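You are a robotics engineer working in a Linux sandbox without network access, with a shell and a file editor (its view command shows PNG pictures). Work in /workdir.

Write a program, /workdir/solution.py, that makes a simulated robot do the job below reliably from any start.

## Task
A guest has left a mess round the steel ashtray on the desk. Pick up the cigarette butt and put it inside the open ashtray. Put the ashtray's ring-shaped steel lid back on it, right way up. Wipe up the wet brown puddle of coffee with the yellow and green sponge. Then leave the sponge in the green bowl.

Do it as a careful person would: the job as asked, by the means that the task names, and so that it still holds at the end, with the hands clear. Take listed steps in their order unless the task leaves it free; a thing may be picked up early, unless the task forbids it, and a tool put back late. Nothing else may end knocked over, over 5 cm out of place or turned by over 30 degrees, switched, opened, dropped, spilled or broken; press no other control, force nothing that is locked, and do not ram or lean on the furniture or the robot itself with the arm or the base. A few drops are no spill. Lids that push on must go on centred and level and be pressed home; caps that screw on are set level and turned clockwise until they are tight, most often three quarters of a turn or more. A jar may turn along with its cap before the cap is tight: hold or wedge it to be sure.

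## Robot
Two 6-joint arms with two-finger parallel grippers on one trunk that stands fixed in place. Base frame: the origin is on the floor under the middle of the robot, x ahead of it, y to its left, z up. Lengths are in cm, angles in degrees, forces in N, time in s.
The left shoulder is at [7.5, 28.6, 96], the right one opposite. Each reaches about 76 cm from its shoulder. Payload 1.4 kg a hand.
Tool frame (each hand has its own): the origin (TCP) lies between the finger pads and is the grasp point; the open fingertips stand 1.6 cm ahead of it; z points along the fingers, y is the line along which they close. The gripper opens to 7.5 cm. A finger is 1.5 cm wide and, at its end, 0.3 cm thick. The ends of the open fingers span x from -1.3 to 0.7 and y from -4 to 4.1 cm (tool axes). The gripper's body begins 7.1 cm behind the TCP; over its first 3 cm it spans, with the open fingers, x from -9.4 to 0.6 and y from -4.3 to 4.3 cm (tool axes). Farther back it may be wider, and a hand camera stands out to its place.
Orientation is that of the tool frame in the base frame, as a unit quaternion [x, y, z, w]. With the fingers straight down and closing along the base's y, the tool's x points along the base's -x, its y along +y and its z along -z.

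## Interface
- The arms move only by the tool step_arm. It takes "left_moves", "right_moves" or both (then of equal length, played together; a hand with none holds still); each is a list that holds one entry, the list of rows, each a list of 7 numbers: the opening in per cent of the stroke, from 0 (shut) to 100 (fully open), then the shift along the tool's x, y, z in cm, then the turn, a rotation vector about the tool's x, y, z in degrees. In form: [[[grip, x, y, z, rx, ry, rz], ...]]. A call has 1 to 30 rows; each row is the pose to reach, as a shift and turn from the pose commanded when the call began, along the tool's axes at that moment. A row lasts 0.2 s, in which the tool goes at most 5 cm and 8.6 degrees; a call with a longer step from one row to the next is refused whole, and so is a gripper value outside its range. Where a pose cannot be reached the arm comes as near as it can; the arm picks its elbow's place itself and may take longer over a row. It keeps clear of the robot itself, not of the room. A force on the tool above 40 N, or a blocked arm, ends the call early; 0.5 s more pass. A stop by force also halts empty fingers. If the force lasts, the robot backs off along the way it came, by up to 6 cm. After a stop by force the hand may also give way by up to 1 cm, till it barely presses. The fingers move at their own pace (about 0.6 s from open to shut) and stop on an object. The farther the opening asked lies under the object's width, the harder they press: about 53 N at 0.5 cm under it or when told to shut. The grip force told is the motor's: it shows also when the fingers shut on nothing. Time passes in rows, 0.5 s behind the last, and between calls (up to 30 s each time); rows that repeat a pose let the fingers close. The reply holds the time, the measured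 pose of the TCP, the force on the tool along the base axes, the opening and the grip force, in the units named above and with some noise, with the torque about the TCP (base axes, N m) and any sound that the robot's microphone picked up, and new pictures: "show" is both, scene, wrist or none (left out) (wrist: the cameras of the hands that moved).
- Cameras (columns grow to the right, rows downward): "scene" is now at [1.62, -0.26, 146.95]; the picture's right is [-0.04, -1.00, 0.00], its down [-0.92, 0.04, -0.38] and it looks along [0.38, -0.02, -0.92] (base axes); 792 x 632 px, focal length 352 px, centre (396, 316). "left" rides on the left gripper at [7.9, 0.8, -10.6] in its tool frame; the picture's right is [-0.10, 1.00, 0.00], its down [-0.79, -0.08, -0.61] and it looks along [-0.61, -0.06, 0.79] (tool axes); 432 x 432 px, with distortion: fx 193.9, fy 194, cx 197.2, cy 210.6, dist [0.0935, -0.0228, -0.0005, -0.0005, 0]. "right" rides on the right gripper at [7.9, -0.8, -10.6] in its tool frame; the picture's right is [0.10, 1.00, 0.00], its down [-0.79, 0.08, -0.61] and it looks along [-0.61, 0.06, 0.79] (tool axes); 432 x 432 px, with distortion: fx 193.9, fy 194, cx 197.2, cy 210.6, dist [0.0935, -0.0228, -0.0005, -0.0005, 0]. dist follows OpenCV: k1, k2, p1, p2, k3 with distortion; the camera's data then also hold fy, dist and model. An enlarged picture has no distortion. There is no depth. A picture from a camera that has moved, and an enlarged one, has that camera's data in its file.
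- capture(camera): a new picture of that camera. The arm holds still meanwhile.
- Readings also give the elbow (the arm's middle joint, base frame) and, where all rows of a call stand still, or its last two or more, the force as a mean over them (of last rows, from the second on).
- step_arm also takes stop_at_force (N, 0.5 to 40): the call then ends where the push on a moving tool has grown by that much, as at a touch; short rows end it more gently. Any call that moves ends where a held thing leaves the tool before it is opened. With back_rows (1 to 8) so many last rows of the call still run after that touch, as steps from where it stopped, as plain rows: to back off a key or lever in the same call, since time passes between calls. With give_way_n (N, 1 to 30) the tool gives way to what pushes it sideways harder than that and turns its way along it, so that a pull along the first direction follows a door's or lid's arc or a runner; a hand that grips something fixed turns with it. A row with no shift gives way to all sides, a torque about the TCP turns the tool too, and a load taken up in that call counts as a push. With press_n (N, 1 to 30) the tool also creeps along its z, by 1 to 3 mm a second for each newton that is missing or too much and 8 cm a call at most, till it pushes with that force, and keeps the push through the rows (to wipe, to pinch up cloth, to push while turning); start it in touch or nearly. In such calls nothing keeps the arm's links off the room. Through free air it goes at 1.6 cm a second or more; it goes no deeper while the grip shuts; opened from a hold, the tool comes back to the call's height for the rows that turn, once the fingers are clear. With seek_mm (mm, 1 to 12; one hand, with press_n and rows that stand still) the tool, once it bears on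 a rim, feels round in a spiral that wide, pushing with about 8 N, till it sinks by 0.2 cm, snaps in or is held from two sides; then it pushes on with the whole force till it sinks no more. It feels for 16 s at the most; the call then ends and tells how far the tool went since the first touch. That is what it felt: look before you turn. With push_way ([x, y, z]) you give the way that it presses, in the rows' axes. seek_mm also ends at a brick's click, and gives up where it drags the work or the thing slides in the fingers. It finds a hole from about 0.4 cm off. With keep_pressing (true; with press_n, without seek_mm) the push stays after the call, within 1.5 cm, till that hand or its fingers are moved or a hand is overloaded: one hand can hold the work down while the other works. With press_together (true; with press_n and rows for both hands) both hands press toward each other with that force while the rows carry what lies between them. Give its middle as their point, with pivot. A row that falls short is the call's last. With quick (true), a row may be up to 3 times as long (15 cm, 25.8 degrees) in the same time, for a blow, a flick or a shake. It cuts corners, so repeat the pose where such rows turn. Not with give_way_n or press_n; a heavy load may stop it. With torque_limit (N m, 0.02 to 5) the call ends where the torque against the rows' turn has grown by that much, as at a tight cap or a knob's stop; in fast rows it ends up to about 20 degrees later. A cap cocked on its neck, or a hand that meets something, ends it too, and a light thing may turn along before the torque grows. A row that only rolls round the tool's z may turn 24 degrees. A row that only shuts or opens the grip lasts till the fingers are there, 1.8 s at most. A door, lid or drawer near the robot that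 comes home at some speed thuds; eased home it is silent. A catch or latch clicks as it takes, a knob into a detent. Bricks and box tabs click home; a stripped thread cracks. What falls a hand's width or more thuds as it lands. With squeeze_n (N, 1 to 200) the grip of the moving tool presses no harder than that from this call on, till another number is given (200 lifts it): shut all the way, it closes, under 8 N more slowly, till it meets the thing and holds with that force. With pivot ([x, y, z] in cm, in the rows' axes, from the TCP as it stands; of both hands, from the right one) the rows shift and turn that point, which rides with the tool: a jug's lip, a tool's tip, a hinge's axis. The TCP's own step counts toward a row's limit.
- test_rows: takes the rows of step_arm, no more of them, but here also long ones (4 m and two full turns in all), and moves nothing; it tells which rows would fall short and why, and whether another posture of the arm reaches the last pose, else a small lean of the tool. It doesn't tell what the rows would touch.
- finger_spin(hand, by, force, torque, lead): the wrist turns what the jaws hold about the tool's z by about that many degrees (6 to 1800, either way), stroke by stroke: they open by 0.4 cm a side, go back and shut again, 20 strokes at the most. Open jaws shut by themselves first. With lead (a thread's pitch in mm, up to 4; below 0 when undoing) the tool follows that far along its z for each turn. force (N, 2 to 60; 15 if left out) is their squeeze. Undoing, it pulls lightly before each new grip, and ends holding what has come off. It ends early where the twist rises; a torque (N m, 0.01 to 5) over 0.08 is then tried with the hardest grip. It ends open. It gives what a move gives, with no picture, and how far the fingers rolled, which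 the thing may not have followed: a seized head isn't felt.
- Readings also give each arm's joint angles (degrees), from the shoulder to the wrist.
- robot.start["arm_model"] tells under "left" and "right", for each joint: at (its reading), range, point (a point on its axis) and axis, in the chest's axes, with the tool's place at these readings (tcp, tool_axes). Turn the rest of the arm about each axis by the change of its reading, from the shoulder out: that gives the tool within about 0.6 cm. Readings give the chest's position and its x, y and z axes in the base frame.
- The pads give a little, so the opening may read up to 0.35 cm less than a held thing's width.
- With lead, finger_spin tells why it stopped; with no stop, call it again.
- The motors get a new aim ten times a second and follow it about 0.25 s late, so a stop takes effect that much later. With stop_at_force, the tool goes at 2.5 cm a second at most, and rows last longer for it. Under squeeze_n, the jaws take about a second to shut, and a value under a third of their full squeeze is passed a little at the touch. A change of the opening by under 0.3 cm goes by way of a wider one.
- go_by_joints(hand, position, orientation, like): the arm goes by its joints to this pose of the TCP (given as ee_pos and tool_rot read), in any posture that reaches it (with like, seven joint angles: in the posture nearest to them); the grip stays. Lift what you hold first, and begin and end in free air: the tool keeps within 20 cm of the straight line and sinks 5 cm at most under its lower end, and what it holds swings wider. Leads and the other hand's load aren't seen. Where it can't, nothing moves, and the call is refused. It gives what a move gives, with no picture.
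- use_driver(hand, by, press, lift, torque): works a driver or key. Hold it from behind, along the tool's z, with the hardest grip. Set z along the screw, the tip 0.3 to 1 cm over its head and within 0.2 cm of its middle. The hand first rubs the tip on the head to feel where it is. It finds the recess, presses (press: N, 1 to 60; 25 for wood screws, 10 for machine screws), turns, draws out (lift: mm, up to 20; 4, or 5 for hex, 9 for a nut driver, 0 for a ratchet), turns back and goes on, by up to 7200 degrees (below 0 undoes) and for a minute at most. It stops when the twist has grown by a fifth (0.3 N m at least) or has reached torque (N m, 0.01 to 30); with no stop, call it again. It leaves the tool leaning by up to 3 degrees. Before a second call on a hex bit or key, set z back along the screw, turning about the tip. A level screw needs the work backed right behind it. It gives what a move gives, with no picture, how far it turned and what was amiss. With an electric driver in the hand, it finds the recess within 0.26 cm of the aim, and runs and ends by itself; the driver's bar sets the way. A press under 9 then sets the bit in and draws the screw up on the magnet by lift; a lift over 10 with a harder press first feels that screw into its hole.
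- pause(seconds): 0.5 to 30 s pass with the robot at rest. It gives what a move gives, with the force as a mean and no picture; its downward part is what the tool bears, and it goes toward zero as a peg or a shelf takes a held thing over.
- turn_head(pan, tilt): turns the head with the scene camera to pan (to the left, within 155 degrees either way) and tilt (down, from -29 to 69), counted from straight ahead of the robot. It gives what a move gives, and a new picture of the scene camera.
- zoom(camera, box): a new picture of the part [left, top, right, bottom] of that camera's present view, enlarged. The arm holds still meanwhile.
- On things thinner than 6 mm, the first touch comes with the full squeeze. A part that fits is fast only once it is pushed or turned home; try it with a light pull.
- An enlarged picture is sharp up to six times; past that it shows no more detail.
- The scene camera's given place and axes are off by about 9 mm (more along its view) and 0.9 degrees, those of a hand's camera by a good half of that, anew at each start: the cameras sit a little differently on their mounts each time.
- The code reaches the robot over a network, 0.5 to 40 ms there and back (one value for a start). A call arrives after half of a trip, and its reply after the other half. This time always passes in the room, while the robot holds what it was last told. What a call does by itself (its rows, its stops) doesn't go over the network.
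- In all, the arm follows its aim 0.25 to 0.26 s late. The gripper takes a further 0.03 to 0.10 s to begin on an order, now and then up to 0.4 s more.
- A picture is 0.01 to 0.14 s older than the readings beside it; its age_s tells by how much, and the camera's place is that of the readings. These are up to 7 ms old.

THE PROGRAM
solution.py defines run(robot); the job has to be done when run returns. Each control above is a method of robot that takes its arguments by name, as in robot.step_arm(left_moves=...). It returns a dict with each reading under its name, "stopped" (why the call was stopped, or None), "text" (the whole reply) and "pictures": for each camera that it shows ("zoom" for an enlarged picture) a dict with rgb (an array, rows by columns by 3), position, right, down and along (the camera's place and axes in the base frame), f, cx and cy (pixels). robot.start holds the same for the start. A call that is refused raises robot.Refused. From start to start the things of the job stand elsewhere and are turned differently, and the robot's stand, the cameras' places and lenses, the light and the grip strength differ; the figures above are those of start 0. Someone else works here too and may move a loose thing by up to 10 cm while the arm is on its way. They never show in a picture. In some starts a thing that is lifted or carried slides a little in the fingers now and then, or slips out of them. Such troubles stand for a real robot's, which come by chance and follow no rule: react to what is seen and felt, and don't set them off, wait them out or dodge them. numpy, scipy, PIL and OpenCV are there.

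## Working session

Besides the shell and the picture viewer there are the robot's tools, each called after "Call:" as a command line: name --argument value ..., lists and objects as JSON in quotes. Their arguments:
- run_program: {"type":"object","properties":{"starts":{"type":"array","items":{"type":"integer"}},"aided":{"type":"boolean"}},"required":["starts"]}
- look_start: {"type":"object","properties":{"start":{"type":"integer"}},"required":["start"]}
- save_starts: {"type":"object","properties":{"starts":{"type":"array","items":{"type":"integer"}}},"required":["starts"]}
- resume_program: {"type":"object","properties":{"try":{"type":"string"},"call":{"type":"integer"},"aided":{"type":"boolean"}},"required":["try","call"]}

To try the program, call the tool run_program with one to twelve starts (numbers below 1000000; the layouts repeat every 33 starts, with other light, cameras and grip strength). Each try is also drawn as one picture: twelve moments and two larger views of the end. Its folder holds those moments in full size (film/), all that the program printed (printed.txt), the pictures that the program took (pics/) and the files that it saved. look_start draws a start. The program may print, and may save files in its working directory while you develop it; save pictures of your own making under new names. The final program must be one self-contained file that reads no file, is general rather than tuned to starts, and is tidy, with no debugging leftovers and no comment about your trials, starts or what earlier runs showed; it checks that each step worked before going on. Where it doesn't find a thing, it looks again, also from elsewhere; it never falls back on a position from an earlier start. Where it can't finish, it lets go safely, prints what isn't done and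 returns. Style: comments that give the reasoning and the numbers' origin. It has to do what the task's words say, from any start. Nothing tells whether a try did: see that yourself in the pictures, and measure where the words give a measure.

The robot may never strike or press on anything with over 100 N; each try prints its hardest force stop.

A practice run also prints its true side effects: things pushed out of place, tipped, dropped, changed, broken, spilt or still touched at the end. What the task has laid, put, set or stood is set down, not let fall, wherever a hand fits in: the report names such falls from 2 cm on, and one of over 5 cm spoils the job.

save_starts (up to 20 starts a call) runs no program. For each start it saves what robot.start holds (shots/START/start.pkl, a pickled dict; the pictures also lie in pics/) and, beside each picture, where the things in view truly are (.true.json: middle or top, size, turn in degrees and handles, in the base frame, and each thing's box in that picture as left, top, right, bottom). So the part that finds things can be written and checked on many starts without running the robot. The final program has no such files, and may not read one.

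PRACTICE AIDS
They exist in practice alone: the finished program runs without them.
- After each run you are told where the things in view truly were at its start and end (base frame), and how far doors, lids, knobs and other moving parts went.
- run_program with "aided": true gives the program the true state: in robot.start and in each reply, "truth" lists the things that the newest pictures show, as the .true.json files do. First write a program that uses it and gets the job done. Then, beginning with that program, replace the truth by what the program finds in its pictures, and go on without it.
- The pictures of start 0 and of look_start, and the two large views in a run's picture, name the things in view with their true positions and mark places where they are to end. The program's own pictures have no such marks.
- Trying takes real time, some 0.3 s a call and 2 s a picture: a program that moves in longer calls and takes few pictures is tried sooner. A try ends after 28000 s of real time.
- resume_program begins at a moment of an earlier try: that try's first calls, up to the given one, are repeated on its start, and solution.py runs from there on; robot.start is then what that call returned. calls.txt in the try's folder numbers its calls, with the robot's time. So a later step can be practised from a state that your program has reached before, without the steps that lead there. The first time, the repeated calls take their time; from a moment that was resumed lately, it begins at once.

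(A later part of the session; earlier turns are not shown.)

```bash
cd /workdir/dev && cat p2_vis.py
```

```text
# ---------------------------------------------------------------- the things' shapes
# Measured in enlarged pictures: (radius, height above the foot) in cm.

class Round:
    """A turned thing. An edge is (profile, outer, reach): where the profile's outer or inner
    contour shows, up to so many degrees round from the side that faces the camera."""

    def __init__(self, radius, height, edges):
        self.radius, self.height, self.edges = radius, height, edges
        self.body = np.array([radius * heading(a) + z * UP for a in range(0, 360, 15) for z in (0, height)])

    def outline(self, eye):
        """Points and tangents of the edges seen from the eye, in the thing's own frame."""
        points, tangents = [], []
        for profile, outer, reach in self.edges:
            angles = np.arange(-177.5, 180, 5)
            angles = np.radians(angles[abs(angles) <= reach])
            profile = np.array(profile)
            slope = (profile[:, 0] - norm(eye[:2]) * np.cos(angles)[:, None]) / np.maximum(eye[2] - profile[:, 1], 0.1)
            r, z = profile[np.argmax(slope if outer else -slope, axis=1)].T
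            angles += np.arctan2(eye[1], eye[0])
            points.append(np.c_[r * np.cos(angles), r * np.sin(angles), z])
            tangents.append(np.c_[-np.sin(angles), np.cos(angles), 0 * z])
        return np.vstack(points), np.vstack(tangents)


class Block:
    """The sponge: a block with rounded corners, long along x. Its outline is that of the green layer."""

    def __init__(self, length, width, height, corner, layer):
        self.length, self.width, self.height, self.layer = length, width, height, layer
        core = np.array([length / 2 - corner, width / 2 - corner, 0])
        self.radius = norm(core) + corner
        rim = [(core * np.sign(heading(a)), heading(a)) for a in range(15, 360, 30)]
        for s in np.linspace(-1, 1, 16):
            rim += [(core * [s, side, 0], np.array([0, side, 0])) for side in (-1, 1)]
            rim += [(core * [side, s, 0], np.array([side, 0, 0])) for side in (-1, 1)]
        self.normals = np.array([n for _, n in rim])
        self.rim = np.array([p for p, _ in rim]) + corner * self.normals
        self.body = np.vstack([self.rim[::2], self.rim[::2] + height * UP])

    def outline(self, eye):
        facing = ((eye - self.rim) * self.normals).sum(axis=1) > 0
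        return self.rim + np.outer(self.height - self.layer * facing, UP), np.cross(UP, self.normals)


LID = Round(5.05, 1.5, [([(5.05, 0.02), (4.96, 0.9), (4.0, 1.42)], True, 180),
                        ([(4.09, 1.39)], True, 130),
                        ([(4.34, 1.0)], True, 80),
                        ([(2.13, 1.53), (2.09, 1.18), (1.96, 0.84)], False, 180)])
ASHTRAY = Round(4.65, 3.4, [([(4.54, 3.4)], True, 180),
                            ([(3.2, 0.05), (3.82, 0.46), (4.4, 0.91), (4.6, 1.21), (4.68, 1.97)], True, 85)])
BOWL = Round(5.75, 7.0, [([(5.74, 6.98)], True, 180),
                         ([(5.36, 6.96)], True, 180),
                         ([(3.2, 0.05), (4.2, 0.62), (4.76, 1.22), (5.48, 3.67), (5.74, 6.82)], True, 85)])
SPONGE = Block(9.4, 6.3, 3.3, 0.8, 0.6)
BUTT = Round(1.6, 0.7, [])


class Thing:
    """A shape at a place: the middle of its foot, and its axes."""

    def __init__(self, shape, foot, axes=np.eye(3), score=0.0):
        self.shape, self.foot, self.axes, self.score = shape, np.array(foot, float), axes, score

    @property
    def tilt(self):
        return np.degrees(np.arccos(min(1, self.axes[2, 2])))

    @property
    def yaw(self):
        return yaw_of(self.axes[:, 0])

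    @property
    def body(self):
        return self.foot + self.shape.body @ self.axes.T

    @property
    def crown(self):
        """The middle of its top, which pictures fix better than its foot."""
        return self.foot + self.shape.height * self.axes[:, 2]

    @property
    def top(self):
        return self.body[:, 2].max()

    def moved(self, shift, axes=np.eye(3)):
        """The thing turned about the origin, then shifted: takes it out of a frame at that pose."""
        return Thing(self.shape, shift + axes @ self.foot, axes @ self.axes, self.score)

    def relative_to(self, position, axes):
        return self.moved(-axes.T @ position, axes.T)


def apart(thing, other):
    return norm((thing.foot - other.foot)[:2])


# ---------------------------------------------------------------- pictures

class View:
    """An enlarged (so undistorted) picture with its camera."""

    def __init__(self, picture, origin, axes, white):
        self.rgb, self.origin, self.axes, self.white = picture["rgb"], origin, axes, white
        self.matrix = np.array([[picture["f"], 0, picture["cx"]], [0, picture["f"], picture["cy"]], [0, 0, 1]]) @ axes.T
        self.hidden = np.zeros(self.rgb.shape[:2], np.uint8)

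    def pixels(self, points):
        image = (points - self.origin) @ self.matrix.T
        return image[..., :2] / np.maximum(image[..., 2:], 0.5)

    def rays(self, pixels):
        return np.c_[pixels, np.ones(len(pixels))] @ np.linalg.inv(self.matrix).T

    def on_plane(self, pixels, z):
        rays = self.rays(pixels)
        return self.origin + rays * (z - self.origin[2]) / np.minimum(rays[:, 2:], -1e-3)

    def sample(self, image, points):
        """The image's values where these points show; 0 outside the picture."""
        return ndimage.map_coordinates(image, self.pixels(points).T[::-1], order=0)

    def hide(self, points):
        """Leaves out what lies behind this convex body."""
        cv2.fillConvexPoly(self.hidden, cv2.convexHull(self.pixels(points).round().astype(np.int32)), 1)

    def colours(self):
        """Log red, and log red/green and green/blue against the desk's: free of light and cast."""
        red, green, blue = np.log(cv2.GaussianBlur(self.rgb.astype(np.float32), (0, 0), 0.8) + 4).transpose(2, 0, 1)
        return red, red - green - self.white[0], green - blue - self.white[1]

    def balance(self, points):
        """Takes the desk's colour from these points, most of which must show bare desk."""
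        seen = self.sample(1 - self.hidden, points) > 0
        self.white += [np.median(self.sample(c, points[seen])) for c in self.colours()[1:]]

    def edges(self, shape):
        """Thin, sharp edges as vectors at twice their angle, so that either contrast counts alike.

        Steel mirrors the room and the arm casts shadows, but such slopes are broad: they are taken off.
        """
        if shape is SPONGE:
            image, faint = cv2.GaussianBlur(np.clip(self.colours()[1], -0.45, -0.05), (0, 0), 1.0), 0.015
        else:
            image, faint = cv2.GaussianBlur(np.log(self.rgb.mean(axis=2) + 15), (0, 0), 1.0), 0.008
        gx, gy = (cv2.Sobel(image.astype(np.float32), cv2.CV_32F, i, 1 - i) / 8 for i in (1, 0))
        slope = np.hypot(gx, gy) + 1e-9
        nx, ny = gx / slope, gy / slope
        v, u = np.indices(slope.shape, dtype=np.float32)

        def beside(d):
            return sum(cv2.remap(g, u + d * nx, v + d * ny, cv2.INTER_LINEAR) * n for g, n in ((gx, nx), (gy, ny)))

        sharp = np.maximum(slope - np.maximum(beside(3) + beside(-3), 0) / 2, 0)
        sharp *= (slope >= beside(1)) & (slope >= beside(-1)) & (cv2.dilate(self.hidden, np.ones((7, 7))) == 0)
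        weight = sharp ** 2 / (sharp ** 2 + faint ** 2)
        return np.dstack([weight * (nx * nx - ny * ny), weight * 2 * nx * ny])


def smoothed(edges, blur):
    """Blurred so that a full edge still counts 1 on its crest."""
    return cv2.GaussianBlur(edges, (0, 0), blur) * np.float32(2.5 * blur)


def doubled(normals):
    x, y = np.moveaxis(normals / norm(normals)[..., None], -1, 0)
    return np.stack([x * x - y * y, 2 * x * y], axis=-1)


def outline_normals(view, points, tangents):
    along = view.pixels(points + 0.05 * tangents) - view.pixels(points)
    return along[..., ::-1] * [1, -1] / np.maximum(norm(along), 1e-9)[..., None]


def fit(view, guess, across, depth, tilt):
    """The pose near the guess at which the thing's outline lies best on the picture's edges.

    across and depth (cm, to the line of sight) and tilt (degrees) tell how unsure the guess is.
    Many random poses are improved side by side on ever less blurred edges. The score is the
    share of the visible outline that lies on an edge.
    """
    edges, random = view.edges(guess.shape), np.random.default_rng(0)
    sight = levelling((view.origin - guess.foot) / norm(view.origin - guess.foot))
    spread = np.array([across, across, depth, tilt, tilt, max(tilt, 3) if guess.shape is SPONGE else 0.01])

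    def posed(x):
        return Thing(guess.shape, guess.foot + x[:3] @ sight, guess.axes @ turn(x[3:]))

    def pixels(poses):
        matrices = (view.matrix @ guess.axes @ turn(poses[:, 3:])).astype(np.float32)
        shifts = ((guess.foot + poses[:, :3] @ sight - view.origin) @ view.matrix.T).astype(np.float32)
        image = (matrices.reshape(-1, 3) @ points.T.astype(np.float32)).reshape(len(poses), 3, -1) + shifts[:, :, None]
        return image[:, 0] / image[:, 2], image[:, 1] / image[:, 2]

    def scores(poses):
        match = cv2.remap(field, *pixels(poses), cv2.INTER_LINEAR).reshape(len(poses), -1) @ doubled(normals).ravel()
        return match / visible - 0.004 * ((poses / spread) ** 2).sum(axis=1)

    poses, best = random.normal(size=(20000, 6)) * spread, np.zeros(6)
    for blur, keep in ((4, 200), (2.5, 80), (1.6, 25), (1.1, 6), (1.1, 3)):
        thing = posed(best)
        points, tangents = guess.shape.outline(thing.axes.T @ (view.origin - thing.foot))
        placed = thing.foot + points @ thing.axes.T
        normals = outline_normals(view, placed, tangents @ thing.axes.T)
        visible = max(view.sample(1 - view.hidden, placed).sum(), len(points) / 3)
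        # Steps are scaled so that each moves the outline by about the blur, whichever way it goes.
        nudged = np.stack(pixels(best + 0.05 * np.r_[np.zeros((1, 6)), np.eye(6)]), axis=-1)
        effect = ((nudged[1:] - nudged[0]) * normals).sum(axis=-1) / 0.05
        scale = np.linalg.cholesky(np.linalg.inv(effect @ effect.T / len(points) / blur ** 2 + np.diag(spread ** -2.0)))
        field = smoothed(edges, blur)
        poses = poses[np.argsort(-scores(poses))[:keep]]
        for step in (0.8, 0.6, 0.5, 0.4, 0.3, 0.2, 0.15):
            trials = poses[:, None] + step * random.normal(size=(keep, 2400 // keep, 6)) @ scale.T
            trials[:, 0] = poses
            marks = scores(trials.reshape(-1, 6)).reshape(keep, -1)
            poses = trials[np.arange(keep), marks.argmax(axis=1)]
        best = poses[marks.max(axis=1).argmax()]
    thing = posed(best)
    thing.score = marks.max()
    show(view, thing, guess, (across, depth, tilt))
    return thing


def likely_places(view, shape, grid):
    """The three places of the grid where an upright round thing's outline matches best."""
    field, marks = smoothed(view.edges(shape), 1.3), np.zeros(grid.shape[:2])
    for rows in np.array_split(np.arange(grid.shape[0]), 4):
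        for columns in np.array_split(np.arange(grid.shape[1]), 8):
            feet = grid[np.ix_(rows, columns)].reshape(-1, 3)
            points, tangents = shape.outline(view.origin - feet.mean(axis=0))
            ways = doubled(outline_normals(view, feet.mean(axis=0) + points, tangents))
            found = cv2.remap(field, view.pixels(feet[:, None] + points).astype(np.float32), None, cv2.INTER_LINEAR)
            marks[np.ix_(rows, columns)] = (found * ways).sum(axis=2).mean(axis=1).reshape(len(rows), -1)
    peaks = np.argwhere(marks == ndimage.maximum_filter(marks, 25))
    return sorted((Thing(shape, grid[i, j], score=marks[i, j]) for i, j in peaks), key=lambda t: -t.score)[:3]


class Patch:
    """A connected part of a mask, laid on a level plane."""

    def __init__(self, view, mask, z):
        self.mask = mask
        contour = cv2.findContours(mask.astype(np.uint8), cv2.RETR_EXTERNAL, cv2.CHAIN_APPROX_NONE)[0][0][:, 0]
        self.border = view.on_plane(contour, z)
        flat = self.border[:, :2].astype(np.float32)
        self.area = cv2.contourArea(flat)
        middle, sides, angle = cv2.minAreaRect(flat)
        self.middle, self.length, self.width = at_height(middle, z), max(sides), min(sides)
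        self.yaw = angle + (90 if sides[1] > sides[0] else 0)


def patches(view, mask, z, least=12):
    count, labels, stats, _ = cv2.connectedComponentsWithStats((mask & (view.hidden == 0)).astype(np.uint8))
    return [Patch(view, labels == i, z) for i in range(1, count) if stats[i, cv2.CC_STAT_AREA] >= least]


# Colours as (log red/green, log green/blue) against the desk: the butt's filter (0.35, 0.7) and as
# bright as the desk, coffee (0.5, 0.8) and half as bright, the sponge's green (-0.6, 0.4) and yellow
# (0.1, 0.8), the bowl (-0.2, 0.05). The limits below lie about halfway between them.

def find_butts(view, desk, shade=0.25):
    """Butts lying on a plane at that height, the likeliest first: an orange filter with a white end."""
    red, warm, yellow = view.colours()
    found = []
    for patch in patches(view, (warm > 0.2) & (yellow > 0.35) & (red > np.log(30)), desk + BUTT.height / 2):
        if not (0.9 < patch.length < 3.6 and 0.25 < patch.width < 1.6):
            continue
        around = patch.middle + 2.5 * np.array([heading(a) for a in range(0, 360, 10)])
        lit = view.sample(red * (view.hidden == 0), around)
        brightness = np.percentile(red[patch.mask], 70) - np.median(lit[lit > 0]) if lit.any() else 0
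        blue = red - warm - yellow
        ends = [view.sample(blue, patch.middle + np.outer(np.linspace(1.1, 1.7, 7), heading(patch.yaw + a))).max()
                for a in (0, 180)]
        yaw = patch.yaw + 180 * np.argmax(ends)
        note('   butt?', patch.middle, patch.length, patch.width, brightness, np.array(ends), np.median(warm[patch.mask]), np.median(yellow[patch.mask]))
        if brightness > -shade:
            score = min(brightness, 0) + min(np.ptp(ends), 0.3) - 0.3 * abs(patch.length - 2)
            # The filter is 2 cm of the 3.2, so the middle lies a little towards the white end.
            found.append(Thing(BUTT, at_height(patch.middle + 0.3 * heading(yaw), desk), turn(yaw * UP), score))
    return sorted(found, key=lambda t: -t.score)


def find_sponges(view, desk):
    """Rough places of a sponge whose foot is at that height, from its green top."""
    _, warm, yellow = view.colours()
    green = ndimage.binary_opening((warm < -0.33) & (yellow > 0.18), iterations=2)
    found = sorted(patches(view, green, desk + SPONGE.height - SPONGE.layer / 2), key=lambda p: -p.area)
    return [Thing(SPONGE, at_height(p.middle, desk), turn(p.yaw * UP), p.area) for p in found if 8 < p.area < 120]


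def find_coffee(view, desk):
    """Brown patches on the desk, each with how much darker than the desk round it it is."""
    red, warm, yellow = view.colours()
    found = patches(view, (warm > 0.13) & (yellow > 0.15), desk, least=6)
    for patch in found:
        around = ndimage.binary_dilation(patch.mask, iterations=8) & ~patch.mask
        patch.darkness = np.median(red[around]) - np.median(red[patch.mask])
        patch.warmth = np.median(warm[patch.mask])
    return found


class Camera:
    """A camera, whose given place can be corrected."""

    def __init__(self, robot, name):
        self.robot, self.name = robot, name
        self.whole = robot.start["pictures"][name]
        self.white = np.zeros(2, np.float32)
        self.shift = np.zeros(3)    # where it sees a thing, less where the head's camera does

    @staticmethod
    def given_pose(picture):
        axes = np.array([picture[key] for key in ("right", "down", "along")]).T
        return np.array(picture["position"]), Rotation.from_matrix(axes).as_matrix()

    def enlarge(self, points, origin, axes):
        """A picture of the part of the view from this pose that holds the points."""
        pixels = View(self.whole, origin, axes, self.white).pixels(points)
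        size = np.array(self.whole["rgb"].shape[1::-1])
        low, high = np.clip(pixels.min(axis=0), 0, size), np.clip(pixels.max(axis=0), 0, size)
        half = size * np.clip(((high - low) / size).max(), 1 / 6, 1) / 2
        middle = np.clip((low + high) / 2, half, size - half)
        box = np.r_[middle - half, middle + half].round().astype(int).tolist()
        return self.robot.zoom(camera=self.name, box=box)["pictures"]["zoom"]

    def measure(self, guess, across, depth, tilt, behind=()):
        """The thing near the guess, from a close-up; None if it is not there."""
        view = self.look(surroundings(guess.body, 0.5 + 2 * across))
        for thing in behind:
            view.hide(thing.body)
        if guess.shape is BUTT:
            near = [b for b in find_butts(view, guess.foot[2], self.shade) if apart(b, guess) < 1 + 3 * across]
            return near[0] if near else None
        found = fit(view, guess, across, depth, tilt)
        return found if found.score > self.least_score else None

    def slid_to(self, thing, z, upright=True):
        """The thing with its foot at a known height, its top staying on the same line of sight."""
        axes = levelling(thing.axes[:, 2]) @ thing.axes if upright else thing.axes
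        rise, ray = thing.shape.height * axes[:, 2], thing.crown - self.origin
        crown = self.origin + ray * (z + rise[2] - self.origin[2]) / ray[2]
        return Thing(thing.shape, crown - rise, axes, thing.score)


def surroundings(points, margin):
    return (np.atleast_2d(points)[:, None] + margin * np.r_[np.eye(3), -np.eye(3)]).reshape(-1, 3)


class HeadCamera(Camera):
    least_score, shade = 0.45, 0.3

    def __init__(self, robot):
        super().__init__(robot, "scene")
        self.advance = 0.0    # how far along its view it truly lies from its given place

    def point(self, pan, tilt):
        self.whole = self.robot.turn_head(pan=pan, tilt=tilt)["pictures"]["scene"]

    def pose(self, picture):
        origin, axes = self.given_pose(picture)
        return origin + self.advance * axes[:, 2], axes

    @property
    def origin(self):
        return self.pose(self.whole)[0]

    def look(self, points):
        picture = self.enlarge(points, *self.pose(self.whole))
        return View(picture, *self.pose(picture), self.white)


# In the tool's frame, with y counted outward from the pad: the point of a finger that shows as
# its tip to the hand's camera, and bodies that enclose the finger's point and its root.
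FINGER_TIP = np.array([0.45, 0.18, 1.6])
FINGER_POINT = np.array([[0.55, -0.05, 1.7], [0.55, 0.45, 1.7], [-0.5, -0.05, 1.7], [0.7, 0.95, -0.6],
                         [0.7, -0.05, -7.1], [-5.5, -0.05, -7.1]])
FINGER_ROOT = np.array([[0.7, 0.95, -0.6], [0.7, 3.0, -5.0], [0.7, 3.0, -7.1], [0.7, 0, -7.1], [-5.5, 0, -7.1]])
PALM = np.array([[x, y, z] for x in (-9.4, -4.4, 0.6) for y in (-5.5, 0, 5.5) for z in (-7.1, -10)])


def finger(points, width, side):
    return (points + [0, width / 2, 0]) * [1, side, 1]


class HandCamera(Camera):
    """Sees things in its arm's own frame: where the readings would have to be to meet them."""
    least_score, shade = 0.42, 0.9

    def __init__(self, robot, arm):
        super().__init__(robot, arm.name)
        self.arm = arm
        (position, axes), (origin, sight) = arm.read_pose(), self.given_pose(self.whole)
        self.given_mount = self.mount = (axes.T @ (origin - position), axes.T @ sight)
        self.calibrated = False

    @property
    def origin(self):
        return self.arm.position + self.arm.axes @ self.mount[0]

    def look(self, points):
        position, axes = self.arm.position, self.arm.axes
        picture = self.enlarge(points, self.origin, axes @ self.mount[1])
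        view = View(picture, self.origin, axes @ self.mount[1], self.white)
        if self.calibrated:
            for part in [finger(p, self.arm.width, side) for p in (FINGER_POINT, FINGER_ROOT) for side in (-1, 1)] + [PALM]:
                view.hide(position + part @ axes.T)
        return view

    def sight_tips(self):
        """Pairs of a fingertip (tool frame) and the ray to it (camera frame), for those that show clearly."""
        position, axes = self.arm.position, self.arm.axes
        tips = np.array([finger(FINGER_TIP, self.arm.width, side) for side in (-1, 1)])
        view = self.look(surroundings(position + tips @ axes.T, 2.4))
        grey = cv2.GaussianBlur(view.rgb.mean(axis=2), (0, 0), 0.7)
        scale = norm(np.subtract(*view.pixels(position + tips @ axes.T))) / norm(tips[0] - tips[1])
        pairs = []
        for tip, (u, v) in zip(tips, view.pixels(position + tips @ axes.T).astype(int)):
            reach = int(1.7 * scale)
            left, top = max(u - reach, 0), max(v - reach, 0)
            window = grey[top:v + reach, left:u + reach]
            dark, light = np.percentile(window, 2), np.median(window[:reach])
            labels, _ = ndimage.label(ndimage.binary_opening(window < dark + 0.4 * (light - dark), np.ones((5, 5))))
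            if light < 2 * dark or not labels[-1].any():
                continue
            rows, columns = np.nonzero(labels == np.bincount(labels[-1][labels[-1] > 0]).argmax())
            end, point = rows < rows.min() + 0.15 * scale, rows < rows.min() + 0.5 * scale
            note('   tip', rows.min(), point.sum() / scale ** 2, dark, light)
            # The last 0.5 cm of a finger cover about 0.2 square cm; more or less is something behind it.
            if rows.min() > 0 and 0.14 < point.sum() / scale ** 2 < 0.3:
                ray = view.axes.T @ view.rays([[left + columns[end].mean(), top + rows.min() - 0.5]])[0]
                pairs.append((tip, ray))
        return pairs, view

    def calibrate(self, desk):
        """Finds where the camera sits, from the fingertips at two openings against the desk."""
        pairs = []
        for opening in (STROKE, 4.0):
            self.arm.grip(opening)
            found, view = self.sight_tips()
            pairs += found
        if len(pairs) < 4:
            return False
        tips, rays = np.array(pairs).transpose(1, 0, 2)

        def mount(x):
            return self.given_mount[0] + x[:3], self.given_mount[1] @ turn(x[3:])

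        def misfit(x):
            origin, axes = mount(x)
            seen = (tips - origin) @ axes
            # A tip is seen to about 0.002 rad; the mount is off by about 0.5 cm and 0.5 degrees.
            return np.r_[(seen[:, :2] / seen[:, 2:] - rays[:, :2]).ravel() / 0.002, x / 0.5]

        result = least_squares(misfit, np.zeros(6))
        note('mount', self.name, result.x, result.fun[:-6])
        if abs(result.fun).max() < 4:
            self.mount, self.calibrated = mount(result.x), True
            view.balance(view.on_plane(np.mgrid[10:430:10, 10:170:10].reshape(2, -1).T, desk))
        return self.calibrated
```

```bash
cd /workdir/dev && cat p3_hand.py
```

```text
# ---------------------------------------------------------------- a hand at work

DESK = 75.0    # a standard desk's height; each hand corrects it for itself by sight and touch
CAMERA_BODY = np.array([[8.7 + x, y, -11.6 + z] for x in (-4, -1.4, 1.4) for y in (-2.2, 2.2) for z in (-1.4, 1.4)])
TIPS = FINGER_TIP * [1, 0, 1]    # midway between the fingers' lowest corners


def gaps(points, things):
    """How near the points come to each of the things, taken as upright cylinders."""
    return np.array([np.maximum(norm((points - t.foot)[:, :2]) - t.shape.radius, points[:, 2] - t.top).min()
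                     for t in things] + [np.inf])


class Hand(Arm):
    """An arm with its camera and what it holds. Things that it is given are in the head camera's frame."""

    def __init__(self, robot, name):
        super().__init__(robot, name)
        self.camera = HandCamera(robot, self)
        self.load = None    # the held thing, in the tool's frame
        self.parked = False

    @property
    def held(self):
        return self.load.moved(self.position, self.axes)

    @property
    def tips(self):
        return self.position + self.axes @ TIPS

    def parts(self, opening):
        """Points on the outside of the hand and its load, in the tool's frame."""
        steps = np.linspace(0, 1, 6)[:, None, None]
        plate = (FINGER_TIP + steps * (np.r_[FINGER_POINT, FINGER_ROOT] - FINGER_TIP)).reshape(-1, 3)
        return np.vstack([finger(plate, opening, -1), finger(plate, opening, 1), PALM, CAMERA_BODY]
                         + ([self.load.body] if self.load else []))

    def cost(self, position, axes, opening, things):
        """How awkward a pose is for the arm, and how near it brings the hand to the things."""
        strain = self.strain(position, axes)
        if strain == np.inf:
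            return strain
        room = np.r_[gaps(position + self.parts(opening) @ axes.T, things), (position + CAMERA_BODY @ axes.T)[:, 2].min() - DESK]
        return strain + (np.maximum(0, 2 - room) ** 2).sum()

    def play(self, path, rest=2, **options):
        super().play(path, rest, **options)
        if self.load and not self.has_hold:
            raise Trouble("the held thing slipped out")

    def travel(self, position, axes, things, pace=2.5):
        """Goes there, or stays above it, just high enough for the hand and its load to clear the things."""
        self.parked = False
        start, here, there = self.position, self.joints(*self.read_pose()), self.joints_for(position, axes)
        parts, heights = self.parts(max(self.width, self.opening)), []
        for s in np.linspace(0, 1, 20):
            place = at_height(start + s * (position - start), 0)
            points = place + parts @ (self.sag_at(place) @ self.pose_of(here + s * (there - here))[1]).T - self.camera.shift
            floor = np.full(len(points), DESK)
            for thing in things:
                over = norm((points - thing.foot)[:, :2]) < thing.shape.radius + 2.5
                floor[over] = np.maximum(floor[over], thing.top)
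            heights.append((floor + 1.8 - points[:, 2]).max())
        if start[2] < max(heights):
            self.move(at_height(start, max(heights)), pace=1.5)
        self.move(at_height(position, max(*heights, position[2])), axes, pace)
        if max(heights[-1], position[2]) < max(heights) - 0.3:
            self.move(at_height(position, max(heights[-1], position[2])), axes, pace=1.5)

    def free_spots(self, things):
        """Places on this hand's side of the desk, those with most room for the hand first."""
        def room(spot):
            return min(10, gaps(spot - np.outer([0, 6, 12], heading(self.azimuth(spot))), things).min())

        return sorted((np.array([x, self.side * y, DESK]) for y in (38, 45, 31, 24, 17) for x in (49, 55)), key=room, reverse=True)

    def park(self, things):
        """Gets out of the head camera's sight: beside the trunk, or with a load, low over the desk's side."""
        if self.load:
            spot = self.free_spots(things)[0]
            self.travel(*self.carrying(spot + self.camera.shift + 3 * UP, self.azimuth(spot)), things)
        elif not self.parked:
            yaw = 35 if self.side > 0 else -20
            if self.position[2] < DESK + 12:
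                self.move(at_height(self.position, DESK + 13), pace=1.5)
            self.move(at_height(self.base + 18 * heading(yaw), DESK + 23), tool_axes(yaw, 0), pace=4)
            self.parked = True

    def put_down(self, things):
        self.park(things)
        self.lower(at_height(self.position, DESK), self.axes)
        self.release(STROKE)

    def recover(self):
        """After a mishap: keeps a load that it still has, else lets go, and doubts what it had learned."""
        self.reading = self.robot.pause(seconds=1)
        self.camera.shift = np.zeros(3)
        if not (self.load and self.has_hold):
            self.sag = np.eye(3)
            self.release(self.opening and STROKE or self.width + 2)

    def calibrate(self, things):
        """Holds the fingers over bare desk to find the camera's place."""
        for spot in self.free_spots(things)[:5]:
            if self.camera.calibrated:
                return
            yaw = self.azimuth(spot)
            self.travel(spot - 10 * heading(yaw) + 13 * UP, tool_axes(yaw, 10), things)
            self.camera.calibrate(DESK)
        if not self.camera.calibrated:
            raise Trouble(f"the {self.name} camera does not see its fingertips")

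    def sight(self, thing, unsure, level=False):
        """Measures a thing at rest, and learns from it how far the arm's frame is off; with level, also its sag."""
        guess = thing.moved(self.camera.shift)
        found = self.camera.measure(guess, unsure, unsure, 2.5 * unsure, [self.held] if self.load else [])
        # The two frames differ by up to 3 cm, and that changes by up to 1.5 cm across the desk.
        if found is None or apart(found, guess) > (2.5 if self.camera.shift.any() else 4.5):
            raise Trouble("a thing is no longer where it was seen")
        if level:
            fix = levelling(thing.axes[:, 2]).T @ levelling(found.axes[:, 2])
            swing = turn(self.azimuth(self.position) * UP)
            self.sag = swing.T @ fix @ swing @ self.sag
            found = found.moved(self.position - fix @ self.position, fix)
        self.camera.shift = found.crown - thing.crown
        note('sight', found.foot, 'shift', self.camera.shift, 'sag', turn_of(self.sag))
        return found

    def take(self, thing, opening, squeeze, least, most):
        """Shuts the fingers on the thing, which must then hold them so far apart."""
        self.grip(opening, squeeze)
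        note('take', self.width, self.position, self.force)
        if not (self.has_hold and least < self.width < most):
            raise Trouble("the fingers did not get hold")
        self.load = thing.relative_to(self.position, self.axes)

    def release(self, opening):
        self.load, self.opening = None, opening
        self.play([], rest=6)

    def check_load(self):
        """Measures how the held thing sits in the fingers now."""
        found = self.camera.measure(self.held, 0.4, 0.4, 3)
        if found is None or found.score < 0.5:
            found = self.camera.measure(self.held, 1, 1, 10)
        if found is None:
            raise Trouble("the held thing has shifted")
        self.load = found.relative_to(self.position, self.axes)
        note('load', self.load.foot, self.load.axes[:, 2], self.width)

    def carrying(self, foot, yaw, pitch=0):
        """The pose that holds the load with its foot here, level or pitched up, the hand heading this way."""
        axes = levelling(self.held.axes[:, 2]) @ self.axes
        axes = turn(yaw * UP) @ turn([0, -pitch, 0]) @ turn((90 - yaw_of(axes[:, 1])) * UP) @ axes
        return foot - axes @ self.load.foot, axes
```

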